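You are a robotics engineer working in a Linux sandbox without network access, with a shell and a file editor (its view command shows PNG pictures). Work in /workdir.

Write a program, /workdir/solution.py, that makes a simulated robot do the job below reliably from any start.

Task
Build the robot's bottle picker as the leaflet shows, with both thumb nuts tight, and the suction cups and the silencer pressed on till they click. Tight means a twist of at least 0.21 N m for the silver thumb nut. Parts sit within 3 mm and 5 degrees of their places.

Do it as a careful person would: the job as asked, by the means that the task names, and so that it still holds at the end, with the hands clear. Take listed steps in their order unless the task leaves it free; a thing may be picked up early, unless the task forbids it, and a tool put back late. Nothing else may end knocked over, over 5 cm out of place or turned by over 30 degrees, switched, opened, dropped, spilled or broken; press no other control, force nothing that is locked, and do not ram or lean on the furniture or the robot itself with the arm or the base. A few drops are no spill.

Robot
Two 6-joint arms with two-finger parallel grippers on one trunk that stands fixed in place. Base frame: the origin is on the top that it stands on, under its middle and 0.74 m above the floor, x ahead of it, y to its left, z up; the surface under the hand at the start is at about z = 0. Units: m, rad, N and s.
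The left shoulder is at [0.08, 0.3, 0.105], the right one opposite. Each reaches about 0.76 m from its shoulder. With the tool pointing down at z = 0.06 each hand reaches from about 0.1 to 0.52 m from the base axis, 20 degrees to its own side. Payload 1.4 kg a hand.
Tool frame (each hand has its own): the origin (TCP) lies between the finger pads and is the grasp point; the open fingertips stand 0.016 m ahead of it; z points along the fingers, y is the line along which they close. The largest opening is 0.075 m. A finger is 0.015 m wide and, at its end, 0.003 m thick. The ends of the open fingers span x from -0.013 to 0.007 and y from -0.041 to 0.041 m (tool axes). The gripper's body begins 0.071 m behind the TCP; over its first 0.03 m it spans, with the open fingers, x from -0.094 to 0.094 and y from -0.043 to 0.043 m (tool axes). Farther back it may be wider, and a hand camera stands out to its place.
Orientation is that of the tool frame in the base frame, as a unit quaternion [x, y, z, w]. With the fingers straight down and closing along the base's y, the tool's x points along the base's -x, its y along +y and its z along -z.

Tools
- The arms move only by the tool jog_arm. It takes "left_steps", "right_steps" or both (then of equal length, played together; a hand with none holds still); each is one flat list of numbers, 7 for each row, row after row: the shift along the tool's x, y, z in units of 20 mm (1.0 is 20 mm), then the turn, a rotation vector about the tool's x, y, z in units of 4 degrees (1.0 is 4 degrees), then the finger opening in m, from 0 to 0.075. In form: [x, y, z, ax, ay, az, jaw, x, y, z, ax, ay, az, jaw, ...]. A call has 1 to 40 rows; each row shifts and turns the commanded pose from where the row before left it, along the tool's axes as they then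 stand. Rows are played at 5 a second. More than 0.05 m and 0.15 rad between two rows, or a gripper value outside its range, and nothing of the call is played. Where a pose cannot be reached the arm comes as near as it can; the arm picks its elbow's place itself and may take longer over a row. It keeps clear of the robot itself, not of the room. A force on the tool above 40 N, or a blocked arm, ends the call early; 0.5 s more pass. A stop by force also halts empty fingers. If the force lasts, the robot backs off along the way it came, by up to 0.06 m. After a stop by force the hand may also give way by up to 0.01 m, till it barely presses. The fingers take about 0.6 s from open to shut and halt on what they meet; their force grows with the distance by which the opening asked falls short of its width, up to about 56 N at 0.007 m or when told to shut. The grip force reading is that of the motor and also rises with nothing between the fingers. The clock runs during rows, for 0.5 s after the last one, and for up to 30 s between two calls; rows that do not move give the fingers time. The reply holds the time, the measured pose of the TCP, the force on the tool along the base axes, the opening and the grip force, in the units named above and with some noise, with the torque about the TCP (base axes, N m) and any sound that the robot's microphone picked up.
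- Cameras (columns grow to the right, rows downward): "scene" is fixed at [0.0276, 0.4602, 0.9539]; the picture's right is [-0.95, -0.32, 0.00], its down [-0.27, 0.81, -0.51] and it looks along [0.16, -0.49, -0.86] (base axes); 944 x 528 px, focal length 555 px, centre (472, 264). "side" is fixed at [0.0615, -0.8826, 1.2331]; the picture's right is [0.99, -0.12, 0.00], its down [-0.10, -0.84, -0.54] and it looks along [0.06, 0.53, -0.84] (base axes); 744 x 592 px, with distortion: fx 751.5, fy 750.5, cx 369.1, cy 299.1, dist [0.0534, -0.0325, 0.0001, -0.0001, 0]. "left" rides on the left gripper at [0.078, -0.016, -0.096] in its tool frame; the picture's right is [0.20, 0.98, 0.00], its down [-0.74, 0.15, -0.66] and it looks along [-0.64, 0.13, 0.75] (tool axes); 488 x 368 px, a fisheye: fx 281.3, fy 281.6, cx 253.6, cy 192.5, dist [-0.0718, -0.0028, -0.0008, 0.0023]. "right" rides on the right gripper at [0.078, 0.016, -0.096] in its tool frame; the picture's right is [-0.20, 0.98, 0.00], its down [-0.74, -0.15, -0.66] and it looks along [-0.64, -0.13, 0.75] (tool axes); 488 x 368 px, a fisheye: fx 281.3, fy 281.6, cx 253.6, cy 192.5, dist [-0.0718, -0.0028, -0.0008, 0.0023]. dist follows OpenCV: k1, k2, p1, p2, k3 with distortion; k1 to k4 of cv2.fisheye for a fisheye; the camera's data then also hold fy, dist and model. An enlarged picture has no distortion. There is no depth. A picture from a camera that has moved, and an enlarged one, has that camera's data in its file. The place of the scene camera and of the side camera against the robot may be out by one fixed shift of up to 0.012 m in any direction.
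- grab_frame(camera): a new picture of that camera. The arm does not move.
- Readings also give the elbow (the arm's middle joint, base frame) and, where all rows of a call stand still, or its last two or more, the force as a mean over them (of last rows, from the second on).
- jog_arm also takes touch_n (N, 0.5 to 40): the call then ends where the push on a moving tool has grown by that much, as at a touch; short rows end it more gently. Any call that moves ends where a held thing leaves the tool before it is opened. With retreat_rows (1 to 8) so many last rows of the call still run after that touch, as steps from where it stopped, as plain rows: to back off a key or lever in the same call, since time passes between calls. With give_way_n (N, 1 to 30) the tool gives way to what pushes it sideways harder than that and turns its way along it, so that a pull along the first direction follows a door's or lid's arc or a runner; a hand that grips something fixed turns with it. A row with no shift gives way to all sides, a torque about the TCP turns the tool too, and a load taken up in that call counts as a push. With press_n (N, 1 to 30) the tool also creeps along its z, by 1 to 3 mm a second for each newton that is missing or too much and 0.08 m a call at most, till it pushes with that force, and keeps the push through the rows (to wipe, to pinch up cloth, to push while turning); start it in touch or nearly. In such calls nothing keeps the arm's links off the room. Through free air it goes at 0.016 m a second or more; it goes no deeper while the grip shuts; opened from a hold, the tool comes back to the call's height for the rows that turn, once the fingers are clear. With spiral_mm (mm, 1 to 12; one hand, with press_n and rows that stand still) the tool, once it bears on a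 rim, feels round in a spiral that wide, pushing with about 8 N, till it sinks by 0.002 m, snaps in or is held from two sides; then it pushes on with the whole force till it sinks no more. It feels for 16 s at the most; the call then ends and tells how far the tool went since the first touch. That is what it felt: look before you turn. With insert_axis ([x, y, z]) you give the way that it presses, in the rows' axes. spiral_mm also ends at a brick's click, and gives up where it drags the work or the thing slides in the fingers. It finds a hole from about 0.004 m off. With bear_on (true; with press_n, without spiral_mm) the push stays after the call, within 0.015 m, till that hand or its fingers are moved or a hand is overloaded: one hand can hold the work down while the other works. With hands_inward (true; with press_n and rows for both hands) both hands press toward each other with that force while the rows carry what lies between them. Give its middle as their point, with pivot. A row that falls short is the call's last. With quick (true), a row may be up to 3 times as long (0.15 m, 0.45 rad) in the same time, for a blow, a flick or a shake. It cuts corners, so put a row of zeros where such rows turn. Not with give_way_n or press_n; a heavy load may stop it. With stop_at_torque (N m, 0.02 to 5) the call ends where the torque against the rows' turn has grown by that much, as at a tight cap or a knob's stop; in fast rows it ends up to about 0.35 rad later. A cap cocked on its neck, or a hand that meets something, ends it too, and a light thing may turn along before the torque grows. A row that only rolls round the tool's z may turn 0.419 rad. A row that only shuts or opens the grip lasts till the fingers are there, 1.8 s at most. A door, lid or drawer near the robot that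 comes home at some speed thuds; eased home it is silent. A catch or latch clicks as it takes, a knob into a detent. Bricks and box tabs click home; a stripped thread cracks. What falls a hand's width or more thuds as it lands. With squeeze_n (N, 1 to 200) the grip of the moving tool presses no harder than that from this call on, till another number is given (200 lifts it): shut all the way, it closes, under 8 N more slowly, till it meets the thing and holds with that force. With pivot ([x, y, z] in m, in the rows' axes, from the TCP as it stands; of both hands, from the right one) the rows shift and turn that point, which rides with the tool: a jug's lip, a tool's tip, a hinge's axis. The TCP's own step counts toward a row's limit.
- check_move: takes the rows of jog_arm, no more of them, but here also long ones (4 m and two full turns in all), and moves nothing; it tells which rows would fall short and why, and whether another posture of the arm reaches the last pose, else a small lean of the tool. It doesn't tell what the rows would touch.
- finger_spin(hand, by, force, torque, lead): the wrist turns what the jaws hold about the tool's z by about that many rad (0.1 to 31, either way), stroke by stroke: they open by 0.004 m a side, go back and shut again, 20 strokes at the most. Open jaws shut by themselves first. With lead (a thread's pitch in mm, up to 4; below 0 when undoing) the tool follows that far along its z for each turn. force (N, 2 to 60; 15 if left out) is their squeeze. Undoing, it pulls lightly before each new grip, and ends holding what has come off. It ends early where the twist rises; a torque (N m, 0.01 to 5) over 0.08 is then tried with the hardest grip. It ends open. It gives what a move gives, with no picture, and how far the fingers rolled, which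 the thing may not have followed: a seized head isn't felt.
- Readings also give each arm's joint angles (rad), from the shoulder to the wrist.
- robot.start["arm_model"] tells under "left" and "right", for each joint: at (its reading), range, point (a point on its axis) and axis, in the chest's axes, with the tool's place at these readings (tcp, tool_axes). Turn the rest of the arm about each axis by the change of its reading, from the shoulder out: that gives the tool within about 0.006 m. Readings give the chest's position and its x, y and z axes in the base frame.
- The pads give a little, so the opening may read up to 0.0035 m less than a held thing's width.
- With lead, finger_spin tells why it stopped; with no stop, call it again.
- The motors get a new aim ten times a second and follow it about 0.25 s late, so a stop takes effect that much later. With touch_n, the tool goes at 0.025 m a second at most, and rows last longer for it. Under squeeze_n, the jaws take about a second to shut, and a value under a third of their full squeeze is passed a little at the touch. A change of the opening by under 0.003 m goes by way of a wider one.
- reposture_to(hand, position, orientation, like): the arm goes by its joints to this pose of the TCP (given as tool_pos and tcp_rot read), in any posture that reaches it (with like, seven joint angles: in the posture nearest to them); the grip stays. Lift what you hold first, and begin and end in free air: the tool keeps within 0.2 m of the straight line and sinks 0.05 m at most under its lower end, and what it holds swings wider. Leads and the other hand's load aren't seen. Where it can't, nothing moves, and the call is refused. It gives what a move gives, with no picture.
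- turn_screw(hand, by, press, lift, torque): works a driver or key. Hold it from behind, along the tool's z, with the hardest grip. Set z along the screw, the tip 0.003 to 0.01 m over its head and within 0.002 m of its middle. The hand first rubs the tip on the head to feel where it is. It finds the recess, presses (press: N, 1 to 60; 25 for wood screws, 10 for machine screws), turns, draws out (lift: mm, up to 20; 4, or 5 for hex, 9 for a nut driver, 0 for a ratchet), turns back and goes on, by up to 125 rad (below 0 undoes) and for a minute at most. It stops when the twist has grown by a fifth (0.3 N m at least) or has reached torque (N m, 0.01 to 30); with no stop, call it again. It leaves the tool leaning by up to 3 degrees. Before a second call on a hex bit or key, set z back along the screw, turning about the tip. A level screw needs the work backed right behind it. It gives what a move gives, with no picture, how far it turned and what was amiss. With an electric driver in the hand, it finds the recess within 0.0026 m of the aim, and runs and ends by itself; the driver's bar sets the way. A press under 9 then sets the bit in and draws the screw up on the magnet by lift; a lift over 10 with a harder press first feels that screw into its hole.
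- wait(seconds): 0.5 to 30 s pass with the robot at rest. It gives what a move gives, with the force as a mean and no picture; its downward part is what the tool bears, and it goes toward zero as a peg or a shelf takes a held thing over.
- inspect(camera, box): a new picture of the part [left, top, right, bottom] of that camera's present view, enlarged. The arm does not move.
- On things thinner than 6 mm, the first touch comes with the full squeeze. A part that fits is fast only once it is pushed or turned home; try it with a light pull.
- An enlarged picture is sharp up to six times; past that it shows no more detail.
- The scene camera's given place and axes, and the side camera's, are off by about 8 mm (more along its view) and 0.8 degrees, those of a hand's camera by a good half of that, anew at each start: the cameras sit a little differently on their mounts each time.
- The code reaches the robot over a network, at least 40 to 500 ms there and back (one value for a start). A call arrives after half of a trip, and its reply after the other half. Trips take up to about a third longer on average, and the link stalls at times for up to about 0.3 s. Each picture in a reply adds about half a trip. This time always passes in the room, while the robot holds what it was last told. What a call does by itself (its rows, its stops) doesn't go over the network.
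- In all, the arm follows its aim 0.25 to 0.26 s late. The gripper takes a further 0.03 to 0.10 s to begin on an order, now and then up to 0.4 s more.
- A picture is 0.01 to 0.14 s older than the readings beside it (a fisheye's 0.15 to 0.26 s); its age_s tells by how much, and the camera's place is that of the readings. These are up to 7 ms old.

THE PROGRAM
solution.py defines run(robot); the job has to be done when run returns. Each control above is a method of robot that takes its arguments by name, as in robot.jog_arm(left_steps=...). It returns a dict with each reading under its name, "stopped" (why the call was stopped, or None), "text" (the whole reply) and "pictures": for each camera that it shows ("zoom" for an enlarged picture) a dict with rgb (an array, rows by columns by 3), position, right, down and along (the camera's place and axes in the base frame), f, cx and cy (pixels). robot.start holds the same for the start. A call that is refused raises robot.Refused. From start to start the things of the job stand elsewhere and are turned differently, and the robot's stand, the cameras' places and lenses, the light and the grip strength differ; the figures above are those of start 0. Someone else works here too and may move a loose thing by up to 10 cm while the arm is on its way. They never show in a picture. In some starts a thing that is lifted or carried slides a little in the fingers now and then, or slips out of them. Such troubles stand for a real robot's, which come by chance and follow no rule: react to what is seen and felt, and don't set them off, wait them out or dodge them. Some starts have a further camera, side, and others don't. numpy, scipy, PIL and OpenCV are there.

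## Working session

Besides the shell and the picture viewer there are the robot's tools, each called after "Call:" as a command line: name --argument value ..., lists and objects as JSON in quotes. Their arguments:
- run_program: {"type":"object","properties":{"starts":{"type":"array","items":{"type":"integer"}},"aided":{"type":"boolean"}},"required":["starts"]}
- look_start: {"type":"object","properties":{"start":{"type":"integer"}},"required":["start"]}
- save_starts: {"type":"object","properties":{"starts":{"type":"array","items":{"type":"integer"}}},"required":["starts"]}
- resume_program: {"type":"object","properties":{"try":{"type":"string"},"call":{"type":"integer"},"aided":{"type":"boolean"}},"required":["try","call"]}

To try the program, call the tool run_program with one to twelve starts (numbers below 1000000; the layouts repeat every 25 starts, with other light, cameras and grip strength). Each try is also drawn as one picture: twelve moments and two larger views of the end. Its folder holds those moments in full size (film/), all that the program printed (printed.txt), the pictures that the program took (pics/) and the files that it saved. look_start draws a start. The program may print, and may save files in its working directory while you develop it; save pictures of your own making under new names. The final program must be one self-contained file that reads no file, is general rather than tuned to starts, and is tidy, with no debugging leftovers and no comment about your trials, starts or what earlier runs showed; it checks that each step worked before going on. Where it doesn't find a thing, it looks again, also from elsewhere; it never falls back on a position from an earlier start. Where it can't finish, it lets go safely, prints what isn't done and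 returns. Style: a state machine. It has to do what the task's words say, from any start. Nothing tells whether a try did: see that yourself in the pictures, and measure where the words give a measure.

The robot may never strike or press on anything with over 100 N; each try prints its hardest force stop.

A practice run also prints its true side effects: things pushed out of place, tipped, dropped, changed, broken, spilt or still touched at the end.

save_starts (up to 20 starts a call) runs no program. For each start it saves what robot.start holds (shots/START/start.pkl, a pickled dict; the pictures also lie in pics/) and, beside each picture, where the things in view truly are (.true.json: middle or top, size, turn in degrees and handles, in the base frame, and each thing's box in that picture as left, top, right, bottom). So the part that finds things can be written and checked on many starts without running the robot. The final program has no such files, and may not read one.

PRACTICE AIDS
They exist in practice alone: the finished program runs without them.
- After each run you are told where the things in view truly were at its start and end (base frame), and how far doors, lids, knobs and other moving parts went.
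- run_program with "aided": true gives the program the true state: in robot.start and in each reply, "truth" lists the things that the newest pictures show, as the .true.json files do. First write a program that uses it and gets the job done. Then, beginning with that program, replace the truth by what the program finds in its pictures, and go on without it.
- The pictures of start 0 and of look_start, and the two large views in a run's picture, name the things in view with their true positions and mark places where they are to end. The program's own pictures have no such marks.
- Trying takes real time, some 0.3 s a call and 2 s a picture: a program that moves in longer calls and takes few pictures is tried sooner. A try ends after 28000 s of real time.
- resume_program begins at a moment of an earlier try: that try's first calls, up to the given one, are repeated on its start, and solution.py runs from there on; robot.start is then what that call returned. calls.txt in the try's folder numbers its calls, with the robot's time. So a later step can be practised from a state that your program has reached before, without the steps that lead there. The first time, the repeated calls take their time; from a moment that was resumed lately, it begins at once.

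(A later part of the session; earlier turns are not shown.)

View /workdir/runs/002_start0/pics/001_zoom.png

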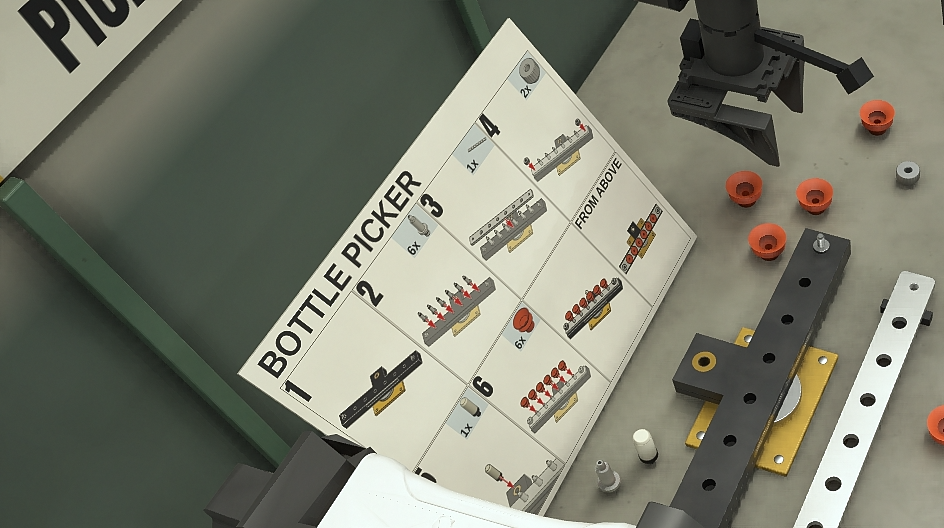

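View /workdir/runs/002_start0/pics/003_zoom.png

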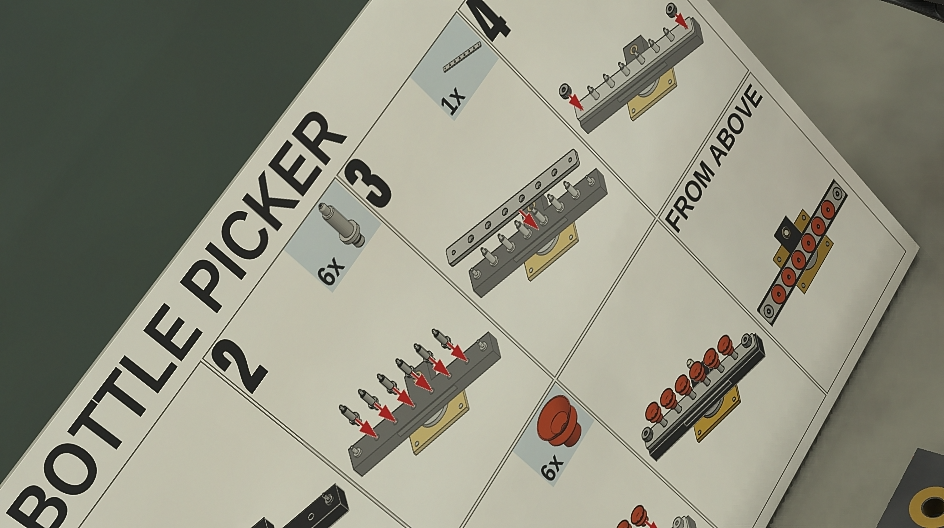

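View /workdir/runs/002_start0/pics/006_zoom.png

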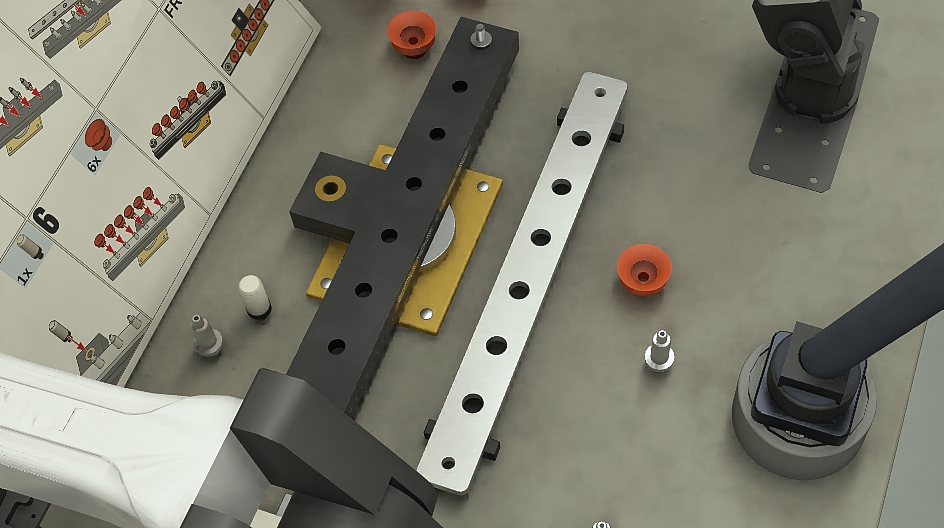

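View /workdir/runs/002_start0/pics/008_zoom.png

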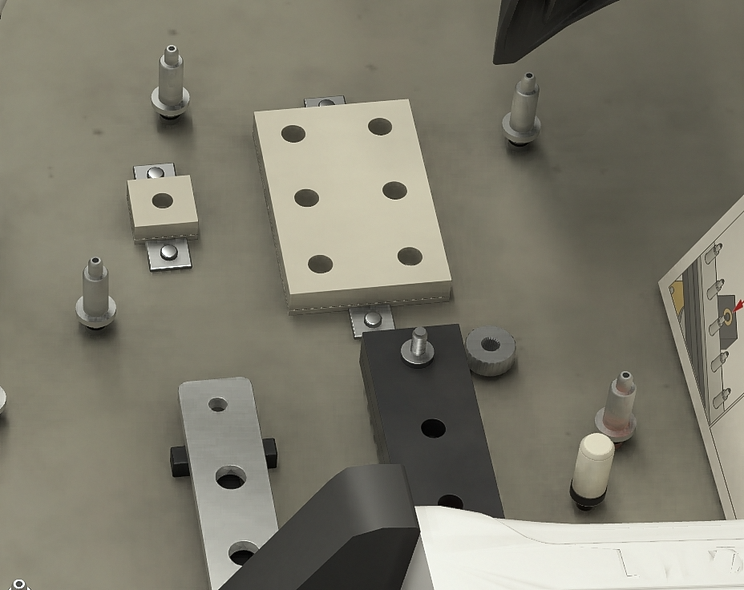

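```bash
cd /workdir; mkdir -p dev; cat > dev/mont.py <<'EOF'
import sys
from PIL import Image, ImageDraw
def mont(files,out,cols,scale=1.0,crop=None):
    ims=[Image.open(f).convert('RGB') for f in files]
    if crop: ims=[i.crop(crop) for i in ims]
    w,h=max(i.size[0] for i in ims),max(i.size[1] for i in ims); w=int(w*scale);h=int(h*scale)
    rows=(len(ims)+cols-1)//cols
    M=Image.new('RGB',(w*cols,h*rows))
    for k,(i,f) in enumerate(zip(ims,files)):
        i=i.resize((int(i.size[0]*scale),int(i.size[1]*scale)),Image.LANCZOS)
        ImageDraw.Draw(i).text((3,3),'/'.join(f.split('/')[-3:]).replace('pics/',''),fill=(255,255,0))
        M.paste(i,((k%cols)*w,(k//cols)*h))
    M.save(out)
if __name__=='__main__':
    mont(sys.argv[4:],sys.argv[1],int(sys.argv[2]),float(sys.argv[3]))
EOF
python3 dev/mont.py pics/m1.png 2 1.0 shots/{1,2,3,4,5,6}/pics/000_scene.png
python3 dev/mont.py pics/m2.png 2 1.0 shots/{7,8,9,10,11}/pics/000_scene.png
python3 - <<'EOF'
import pickle,json,numpy as np
for s in range(12):
    d=pickle.load(open(f'shots/{s}/start.pkl','rb'))
    print(s,{k:(v['rgb'].shape,np.round(v['position'],3).tolist(),v['f']) for k,v in d['pictures'].items()}, d['left_tool_pos'], d['right_tool_pos'], d['chest position'])
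    T=json.load(open(f'shots/{s}/pics/000_scene.true.json'))['things']
    by={}
    for t in T: by.setdefault(t['name'],[]).append(t)
    for n,l in by.items(): print('   ',n,l[0]['size'],l[0]['foot_top_z'],[t['centre'][:2] for t in l], l[0]['yaw'] if 'keeper' in n else '', set(t['tilt'] for t in l))
EOF
```

```text
0 {'scene': ((528, 944, 3), [0.028, 0.46, 0.954], 555.0), 'right': ((368, 488, 3), [0.32, -0.282, 0.227], 281.3), 'left': ((368, 488, 3), [0.32, 0.281, 0.23], 281.3), 'side': ((592, 744, 3), [0.062, -0.883, 1.233], 751.5)} [0.3986, 0.2973, 0.1341] [0.3984, -0.2975, 0.1312] [0.0001, 0.0, 0.1049]
    cup stem [0.022, 0.022, 0.054] [0.0, 0.055] [[0.174, 0.203], [0.439, 0.091], [0.108, 0.146], [0.111, -0.007], [0.43, 0.313], [0.234, 0.357]]  {0}
    keeper plate [0.386, 0.04, 0.008] [0.012, 0.02] [[0.23, -0.05]] -90.0 {0}
    suction cup [0.041, 0.039, 0.027] [0.0, 0.027] [[0.456, -0.295], [0.243, -0.549], [0.35, -0.451], [0.144, -0.071], [0.402, -0.231], [0.376, -0.31]]  {0}
    silver thumb nut [0.028, 0.028, 0.016] [0.0, 0.016] [[0.383, 0.153], [0.29, -0.386]]  {0}
    exhaust silencer [0.018, 0.018, 0.051] [0.0, 0.051] [[0.416, 0.051]]  {0}
1 {'scene': ((528, 944, 3), [-0.221, 0.52, 0.699], 630.9), 'right': ((368, 488, 3), [0.319, -0.282, 0.228], 281.3), 'left': ((368, 488, 3), [0.32, 0.282, 0.227], 281.3), 'side': ((592, 744, 3), [-0.04, 1.159, 1.254], 788.4)} [0.3988, 0.2977, 0.1316] [0.3979, -0.298, 0.1312] [0.0001, -0.0001, 0.1049]
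    cup stem [0.022, 0.022, 0.054] [0.0, 0.055] [[0.443, 0.08], [0.105, 0.092], [0.127, 0.167], [0.227, 0.255], [0.234, 0.332], [0.116, 0.005]]  {0}
    keeper plate [0.386, 0.04, 0.008] [0.012, 0.02] [[0.23, -0.15]] -90.0 {0}
    suction cup [0.041, 0.039, 0.027] [0.0, 0.027] [[0.115, -0.611], [0.201, -0.392], [0.431, -0.591], [0.434, -0.22], [0.315, -0.626], [0.41, -0.447]]  {0}
    silver thumb nut [0.028, 0.028, 0.016] [0.0, 0.016] [[0.398, -0.02], [0.438, -0.344]]  {0}
    exhaust silencer [0.018, 0.018, 0.051] [0.0, 0.051] [[0.179, -0.187]]  {0}
2 {'scene': ((528, 944, 3), [-0.174, 0.568, 0.737], 725.3), 'right': ((368, 488, 3), [0.321, -0.28, 0.227], 281.3), 'left': ((368, 488, 3), [0.32, 0.281, 0.227], 281.3), 'side': ((592, 744, 3), [-0.457, -0.908, 1.067], 788.4)} [0.3987, 0.2973, 0.1318] [0.3999, -0.297, 0.1306] [-0.0003, 0.0001, 0.1051]
    cup stem [0.022, 0.022, 0.054] [0.0, 0.055] [[0.29, -0.055], [0.453, 0.228], [0.432, 0.168], [0.388, 0.269], [0.092, -0.157], [0.423, 0.001]]  {0, 98}
    keeper plate [0.386, 0.04, 0.008] [0.012, 0.02] [[0.23, -0.15]] -90.0 {0}
    suction cup [0.041, 0.039, 0.027] [0.0, 0.027] [[0.329, -0.561], [0.158, -0.164], [0.384, -0.271], [0.411, -0.408], [0.134, -0.407], [0.128, -0.579]]  {0}
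    silver thumb nut [0.028, 0.028, 0.016] [0.0, 0.016] [[0.175, -0.099], [0.178, -0.294]]  {0}
    exhaust silencer [0.018, 0.018, 0.051] [0.0, 0.051] [[0.18, -0.019]]  {0}
3 {'scene': ((528, 944, 3), [0.084, 0.368, 0.984], 535.7), 'right': ((368, 488, 3), [0.32, -0.282, 0.227], 281.3), 'left': ((368, 488, 3), [0.321, 0.281, 0.215], 281.3), 'side': ((592, 744, 3), [-0.843, 1.292, 1.474], 788.4)} [0.3996, 0.2975, 0.1193] [0.3976, -0.2972, 0.1311] [0.0, -0.0, 0.1051]
    cup stem [0.022, 0.022, 0.054] [-0.009, 0.042] [[0.212, 0.161], [0.166, 0.075], [0.364, -0.093], [0.475, 0.127], [0.392, -0.195], [-0.004, -0.129]]  {64, 0, 98}
    keeper plate [0.386, 0.04, 0.008] [0.012, 0.02] [[0.18, -0.2]] -90.0 {0}
    suction cup [0.041, 0.039, 0.027] [0.0, 0.027] [[0.393, -0.699], [0.005, -0.43], [0.341, -0.359], [0.384, -0.431], [0.093, -0.55], [0.394, -0.511]]  {0}
    silver thumb nut [0.028, 0.028, 0.016] [0.0, 0.016] [[0.008, 0.1], [0.203, -0.439]]  {0}
    exhaust silencer [0.018, 0.018, 0.051] [0.0, 0.051] [[0.404, 0.142]]  {0}
4 {'scene': ((528, 944, 3), [-0.191, -1.238, 0.964], 725.3), 'right': ((368, 488, 3), [0.319, -0.281, 0.228], 281.3), 'left': ((368, 488, 3), [0.319, 0.281, 0.229], 281.3), 'side': ((592, 744, 3), [-0.611, -1.074, 1.469], 788.4)} [0.3973, 0.2972, 0.1327] [0.3975, -0.2976, 0.1312] [-0.0001, 0.0, 0.1051]
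    cup stem [0.022, 0.022, 0.054] [0.0, 0.055] [[0.354, -0.042], [0.483, 0.076], [0.1, -0.016], [0.146, 0.008], [0.11, -0.097], [0.424, -0.081]]  {0}
    keeper plate [0.386, 0.04, 0.008] [0.012, 0.02] [[0.23, -0.25]] -90.0 {0}
    suction cup [0.041, 0.039, 0.027] [0.0, 0.027] [[0.434, -0.484], [0.421, -0.601], [0.355, -0.705], [0.301, -0.506], [0.279, -0.642], [0.197, -0.529]]  {0}
    silver thumb nut [0.028, 0.028, 0.016] [0.0, 0.016] [[0.453, -0.146], [0.348, -0.575]]  {0}
    exhaust silencer [0.018, 0.018, 0.051] [0.0, 0.051] [[0.192, 0.205]]  {0}
5 {'scene': ((528, 944, 3), [-0.27, 0.315, 0.874], 600.5), 'right': ((368, 488, 3), [0.321, -0.282, 0.227], 281.3), 'left': ((368, 488, 3), [0.319, 0.281, 0.231], 281.3), 'side': ((592, 744, 3), [-0.478, -0.878, 1.116], 788.4)} [0.3962, 0.2974, 0.1346] [0.397, -0.2974, 0.1303] [0.0, 0.0001, 0.105]
    cup stem [0.022, 0.022, 0.054] [0.0, 0.055] [[0.482, -0.023], [0.159, 0.062], [0.181, -0.368], [0.192, 0.19], [0.225, -0.026], [0.175, -0.152]]  {0}
    keeper plate [0.386, 0.04, 0.008] [0.012, 0.02] [[0.23, -0.25]] -90.0 {0}
    suction cup [0.041, 0.039, 0.027] [0.0, 0.027] [[0.11, -0.498], [0.463, -0.672], [0.334, -0.558], [0.327, -0.467], [0.159, -0.684], [0.395, -0.442]]  {0}
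    silver thumb nut [0.028, 0.028, 0.016] [0.0, 0.016] [[0.496, 0.066], [0.101, -0.602]]  {0}
    exhaust silencer [0.018, 0.018, 0.051] [0.0, 0.051] [[0.1, -0.16]]  {0}
6 {'scene': ((528, 944, 3), [-0.39, -0.911, 1.576], 725.3), 'right': ((368, 488, 3), [0.321, -0.281, 0.227], 281.3), 'left': ((368, 488, 3), [0.321, 0.282, 0.207], 281.3), 'side': ((592, 744, 3), [0.037, 0.589, 0.98], 549.5)} [0.3997, 0.2977, 0.1112] [0.3985, -0.2975, 0.1311] [-0.0, -0.0001, 0.1049]
    cup stem [0.022, 0.022, 0.054] [0.0, 0.055] [[0.089, 0.448], [0.4, 0.455], [0.452, -0.01], [0.294, 0.223], [0.394, 0.151], [0.425, 0.367]]  {0}
    keeper plate [0.386, 0.04, 0.008] [0.012, 0.02] [[0.23, 0.05]] -90.0 {0}
    suction cup [0.041, 0.039, 0.027] [0.0, 0.027] [[0.385, -0.122], [0.368, -0.459], [0.104, -0.139], [0.388, -0.317], [0.249, -0.299], [0.293, -0.23]]  {0}
    silver thumb nut [0.028, 0.028, 0.016] [0.0, 0.016] [[0.169, 0.252], [0.46, -0.4]]  {0}
    exhaust silencer [0.018, 0.018, 0.051] [0.0, 0.051] [[0.168, 0.075]]  {0}
7 {'scene': ((528, 944, 3), [-0.007, -0.512, 0.914], 669.4), 'right': ((368, 488, 3), [0.32, -0.282, 0.227], 281.3), 'left': ((368, 488, 3), [0.32, 0.281, 0.229], 281.3), 'side': ((592, 744, 3), [-0.327, 1.217, 1.446], 788.4)} [0.3984, 0.2971, 0.1327] [0.3987, -0.2973, 0.131] [0.0, 0.0001, 0.1049]
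    cup stem [0.022, 0.022, 0.054] [0.0, 0.055] [[0.502, 0.45], [0.178, 0.337], [0.44, 0.586], [0.297, 0.283], [0.284, 0.587], [0.396, 0.441]]  {0}
    keeper plate [0.386, 0.04, 0.008] [0.012, 0.02] [[0.23, 0.15]] -90.0 {0}
    suction cup [0.041, 0.039, 0.027] [0.0, 0.027] [[0.499, -0.306], [0.444, 0.07], [0.14, 0.077], [0.135, -0.179], [0.335, -0.191], [0.337, -0.3]]  {0}
    silver thumb nut [0.028, 0.028, 0.016] [0.0, 0.016] [[0.453, 0.172], [0.408, -0.154]]  {0}
    exhaust silencer [0.018, 0.018, 0.051] [0.0, 0.051] [[0.458, 0.217]]  {0}
8 {'scene': ((528, 944, 3), [-0.348, -0.393, 0.771], 725.3), 'right': ((368, 488, 3), [0.32, -0.282, 0.227], 281.3), 'left': ((368, 488, 3), [0.321, 0.282, 0.228], 281.3), 'side': ((592, 744, 3), [-0.746, -0.851, 1.212], 788.4)} [0.399, 0.2973, 0.132] [0.3985, -0.2976, 0.1312] [-0.0, -0.0001, 0.105]
    cup stem [0.022, 0.022, 0.054] [0.0, 0.055] [[0.047, 0.549], [0.24, 0.692], [0.541, 0.495], [0.389, 0.385], [0.061, 0.459], [0.379, 0.428]]  {0}
    keeper plate [0.386, 0.04, 0.008] [0.012, 0.02] [[0.23, 0.25]] -90.0 {0}
    suction cup [0.041, 0.039, 0.027] [0.0, 0.027] [[0.459, 0.284], [0.348, -0.206], [0.454, -0.013], [0.274, -0.144], [0.08, 0.155], [0.43, 0.134]]  {0}
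    silver thumb nut [0.028, 0.028, 0.016] [0.0, 0.016] [[0.146, 0.597], [0.335, 0.011]]  {0}
    exhaust silencer [0.018, 0.018, 0.051] [0.0, 0.051] [[0.153, 0.204]]  {0}
9 {'scene': ((528, 944, 3), [-0.321, -0.702, 0.733], 725.3), 'right': ((368, 488, 3), [0.322, -0.282, 0.226], 281.3), 'left': ((368, 488, 3), [0.32, 0.281, 0.228], 281.3), 'side': ((592, 744, 3), [-0.39, 0.914, 0.894], 788.4)} [0.3987, 0.2976, 0.1325] [0.3999, -0.2976, 0.1307] [0.0001, 0.0, 0.1051]
    cup stem [0.022, 0.022, 0.054] [0.0, 0.055] [[0.465, 0.354], [0.152, 0.096], [0.414, 0.036], [0.096, 0.152], [0.214, 0.337], [0.184, 0.015]]  {0, 98}
    keeper plate [0.386, 0.04, 0.008] [0.012, 0.02] [[0.23, -0.05]] -90.0 {0}
    suction cup [0.041, 0.039, 0.027] [0.0, 0.027] [[0.358, -0.354], [0.323, -0.275], [0.177, -0.379], [0.381, -0.173], [0.346, -0.458], [0.422, -0.303]]  {0, 1}
    silver thumb nut [0.028, 0.028, 0.016] [0.0, 0.016] [[0.482, 0.288], [0.158, -0.321]]  {0}
    exhaust silencer [0.018, 0.018, 0.051] [0.0, 0.051] [[0.437, 0.157]]  {0}
10 {'scene': ((528, 944, 3), [-0.188, -0.566, 1.025], 582.3), 'right': ((368, 488, 3), [0.32, -0.282, 0.227], 281.3), 'left': ((368, 488, 3), [0.32, 0.281, 0.211], 281.3), 'side': ((592, 744, 3), [-0.107, 0.582, 1.313], 788.4)} [0.3993, 0.2972, 0.1153] [0.398, -0.2974, 0.1311] [-0.0, 0.0, 0.1051]
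    cup stem [0.022, 0.022, 0.054] [0.0, 0.055] [[0.451, -0.118], [0.294, 0.302], [0.443, 0.252], [0.092, 0.091], [0.253, 0.286], [0.438, 0.054]]  {0, 98}
    keeper plate [0.386, 0.04, 0.008] [0.012, 0.02] [[0.23, -0.15]] -90.0 {0}
    suction cup [0.041, 0.039, 0.027] [0.0, 0.027] [[0.561, -0.577], [0.425, -0.455], [0.126, -0.489], [0.357, -0.424], [0.241, -0.41], [0.32, -0.571]]  {0}
    silver thumb nut [0.028, 0.028, 0.016] [0.0, 0.016] [[0.508, 0.2], [0.127, -0.152]]  {0}
    exhaust silencer [0.018, 0.018, 0.051] [0.0, 0.051] [[0.411, 0.189]]  {0}
11 {'scene': ((528, 944, 3), [-0.227, 0.494, 0.806], 707.7), 'right': ((368, 488, 3), [0.32, -0.28, 0.227], 281.3), 'left': ((368, 488, 3), [0.321, 0.282, 0.222], 281.3), 'side': ((592, 744, 3), [-0.367, -1.404, 1.057], 788.4)} [0.3993, 0.2972, 0.127] [0.3991, -0.2977, 0.1308] [-0.0001, -0.0002, 0.105]
    cup stem [0.022, 0.022, 0.054] [0.0, 0.055] [[0.489, 0.387], [0.315, 0.357], [0.236, 0.198], [0.397, 0.092], [0.187, 0.204], [0.428, -0.096]]  {0}
    keeper plate [0.386, 0.04, 0.008] [0.012, 0.02] [[0.23, -0.05]] -90.0 {0}
    suction cup [0.041, 0.039, 0.027] [0.0, 0.027] [[0.275, -0.443], [0.466, -0.277], [0.367, -0.272], [0.415, -0.349], [0.129, -0.397], [0.29, -0.514]]  {0}
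    silver thumb nut [0.028, 0.028, 0.016] [0.0, 0.016] [[0.414, 0.249], [0.278, -0.381]]  {0}
    exhaust silencer [0.018, 0.018, 0.051] [0.0, 0.051] [[0.414, 0.401]]  {0}
```

View /workdir/pics/m1.png

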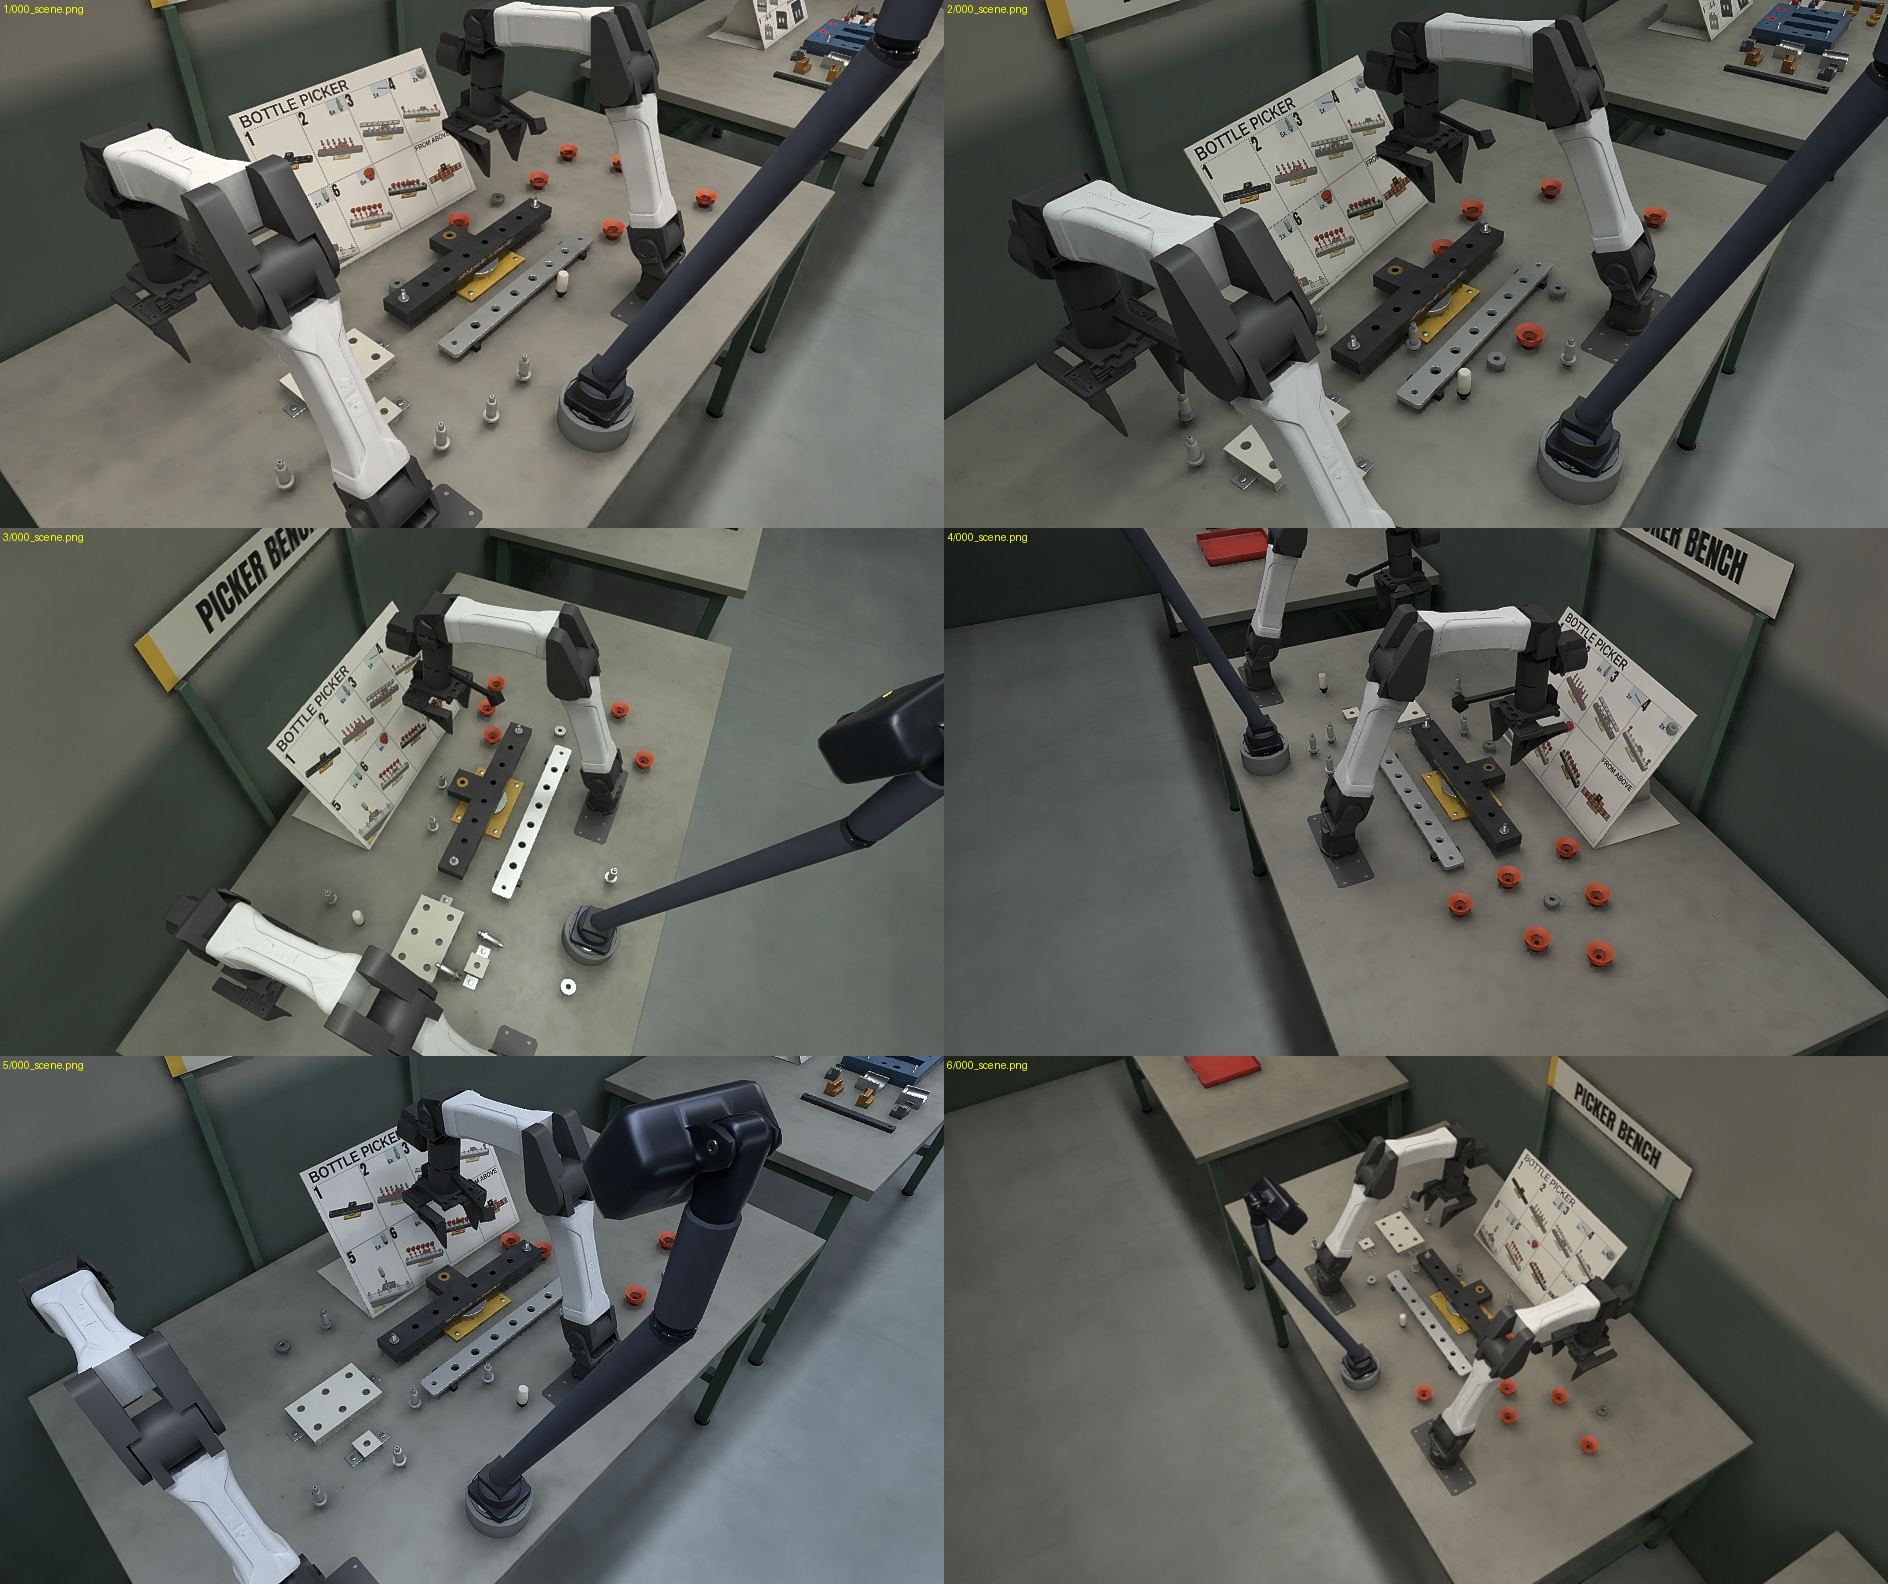

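View /workdir/pics/m2.png

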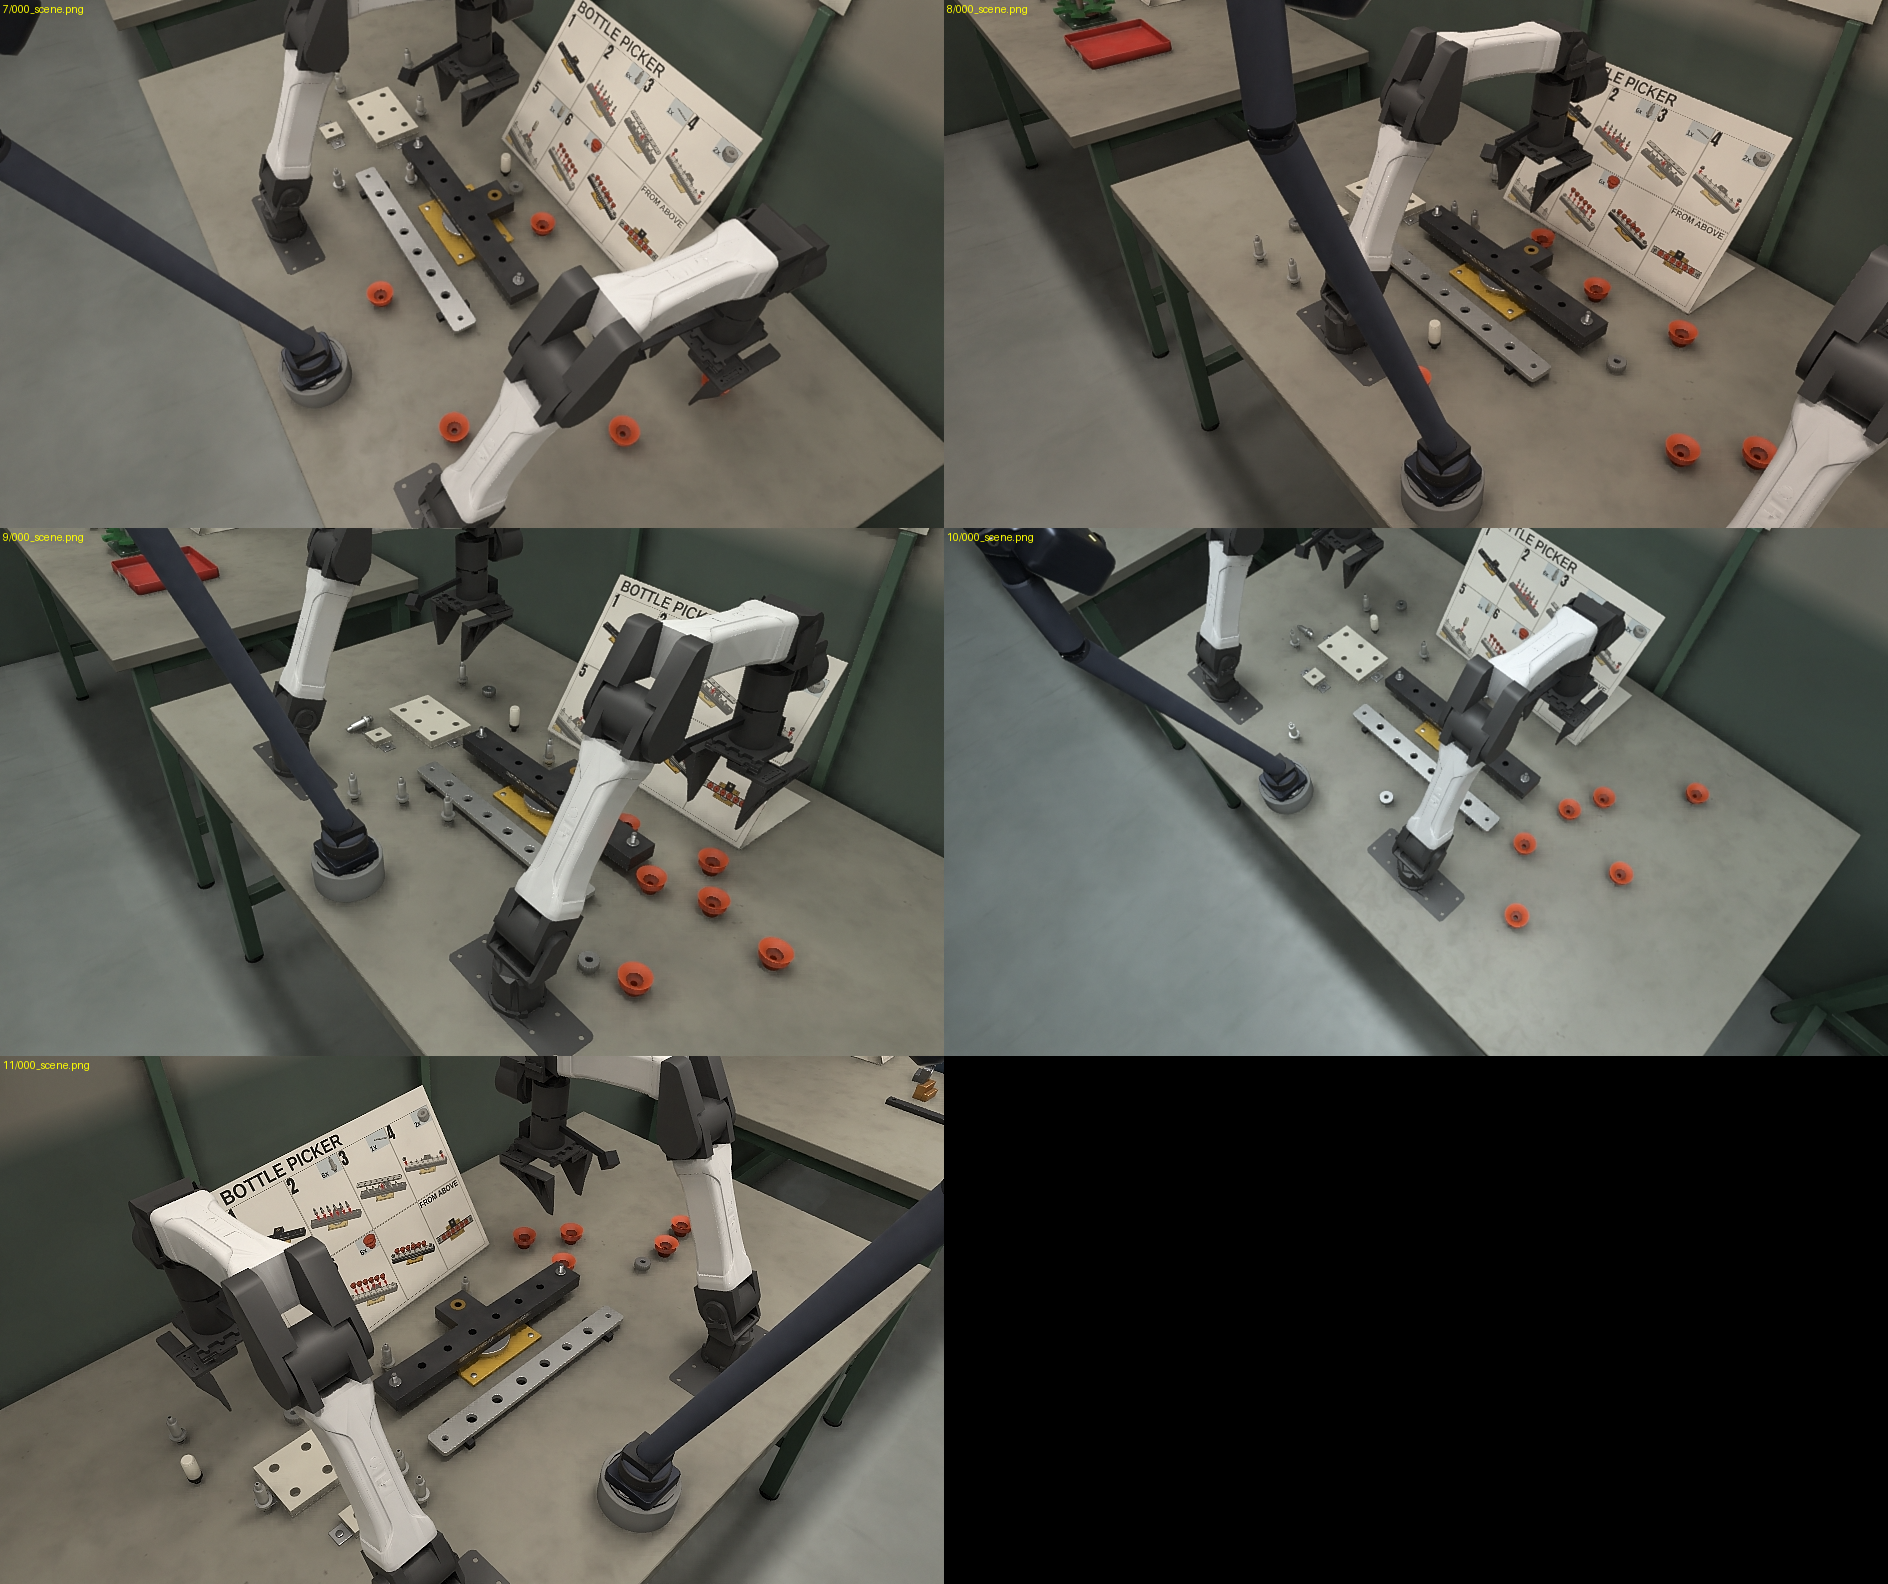

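```bash
cd /workdir; python3 - <<'EOF'
import pickle,json,numpy as np
for s in range(12):
    T=json.load(open(f'shots/{s}/pics/000_scene.true.json'))['things']
    for t in T:
        if t['tilt']>0 or t['foot_top_z'][0]!=0 and 'keeper' not in t['name']: print(s,t)
EOF
pip list 2>/dev/null; which gcc g++ cc clang; lscpu | head -20
```

```text
2 {'name': 'cup stem', 'centre': [0.432, 0.168, 0.009], 'size': [0.022, 0.022, 0.054], 'yaw': -81.0, 'tilt': 98, 'foot_top_z': [-0.01, 0.028]}
3 {'name': 'cup stem', 'centre': [0.212, 0.161, 0.016], 'size': [0.022, 0.022, 0.054], 'yaw': -58.0, 'tilt': 64, 'foot_top_z': [-0.009, 0.042], 'box': [435, 434, 463, 454]}
3 {'name': 'cup stem', 'centre': [0.166, 0.075, 0.009], 'size': [0.022, 0.022, 0.054], 'yaw': 73.0, 'tilt': 98, 'foot_top_z': [-0.01, 0.028], 'box': [477, 401, 504, 420]}
9 {'name': 'cup stem', 'centre': [0.214, 0.337, 0.009], 'size': [0.022, 0.022, 0.054], 'yaw': 84.0, 'tilt': 98, 'foot_top_z': [-0.01, 0.028], 'box': [346, 187, 374, 204]}
9 {'name': 'suction cup', 'centre': [0.381, -0.173, 0.014], 'size': [0.041, 0.039, 0.027], 'yaw': 81.0, 'tilt': 1, 'foot_top_z': [0.0, 0.028], 'box': [619, 285, 640, 303]}
10 {'name': 'cup stem', 'centre': [0.294, 0.302, 0.009], 'size': [0.022, 0.022, 0.054], 'yaw': 38.0, 'tilt': 98, 'foot_top_z': [-0.007, 0.026], 'box': [353, 97, 370, 110]}
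11 {'name': 'cup stem', 'centre': [0.315, 0.357, 0.03], 'size': [0.022, 0.022, 0.054], 'yaw': -131.0, 'tilt': 0, 'foot_top_z': [0.003, 0.058], 'box': [253, 426, 273, 455]}which: no gcc in (/usr/local/sbin:/usr/local/bin:/usr/sbin:/usr/bin:/sbin:/bin)
which: no g++ in (/usr/local/sbin:/usr/local/bin:/usr/sbin:/usr/bin:/sbin:/bin)
which: no cc in (/usr/local/sbin:/usr/local/bin:/usr/sbin:/usr/bin:/sbin:/bin)
which: no clang in (/usr/local/sbin:/usr/local/bin:/usr/sbin:/usr/bin:/sbin:/bin)
bash: lscpu: command not found
```

```bash
cd /workdir; python3 -c "
import numpy,scipy,cv2,PIL;print(numpy.__version__,scipy.__version__,cv2.__version__,PIL.__version__)
import importlib
for m in ['torch','matplotlib','sklearn','numba','skimage']:
    print(m, importlib.util.find_spec(m) is not None)"
cat > solution.py <<'EOF'
import numpy as np, time
def proj(c,p):
    d=np.array(p)-c['position']; z=d@c['along']
    return np.array([c['cx']+c['f']*(d@c['right'])/z, c['cy']+c['f']*(d@c['down'])/z]), c['f']/z
def run(robot):
    s = robot.start
    T=s['truth']
    kp=[t for t in T if 'keeper' in t['name']][0]['centre']
    pts=[t['centre'] for t in T if t['tilt']>10]
    for n in ('cup stem','suction cup','silver thumb nut','exhaust silencer'):
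        pts.append(min([t['centre'] for t in T if t['name']==n],key=lambda c:abs(c[1])+c[0]))
    pts+= [[kp[0]+.1,kp[1]+.15,.04],[kp[0]+.12,kp[1],.04],[kp[0],kp[1]+.15,.02]]
    c=s['pictures']['scene']
    for p in pts:
        u,k=proj(c,p)
        t=time.time()
        try: r=robot.inspect(camera='scene', box=[u[0]-78,u[1]-44,u[0]+78,u[1]+44]); print(p,r['text'],time.time()-t)
        except robot.Refused as e: print(e)
    print(r.keys())
    r=robot.grab_frame(camera='left'); print(r['text'], r.keys())
    r=robot.inspect(camera='left',box=[150,80,350,230]); print(r['text'],{k:(v if k!='rgb' else v.shape) for k,v in r['pictures']['zoom'].items()})
    r=robot.inspect(camera='left',box=[0,0,100,80]); print(r['text'],{k:(v if k!='rgb' else v.shape) for k,v in r['pictures']['zoom'].items()})
    for i in range(3):
        t=time.time()
        r=robot.jog_arm(left_steps=[0,0,0,0,0,0,0.075]*2); print(r['left_tool_pos'],r['t'],r['pictures'].keys(),time.time()-t)
    print(r['text'])
    r=robot.check_move(left_steps=[0,0,-5,0,0,0,0.075]*2); print(r)
EOF
```

```text
2.3.5 1.16.1 4.12.0 12.3.0
torch False
matplotlib False
sklearn False
numba False
skimage False
```

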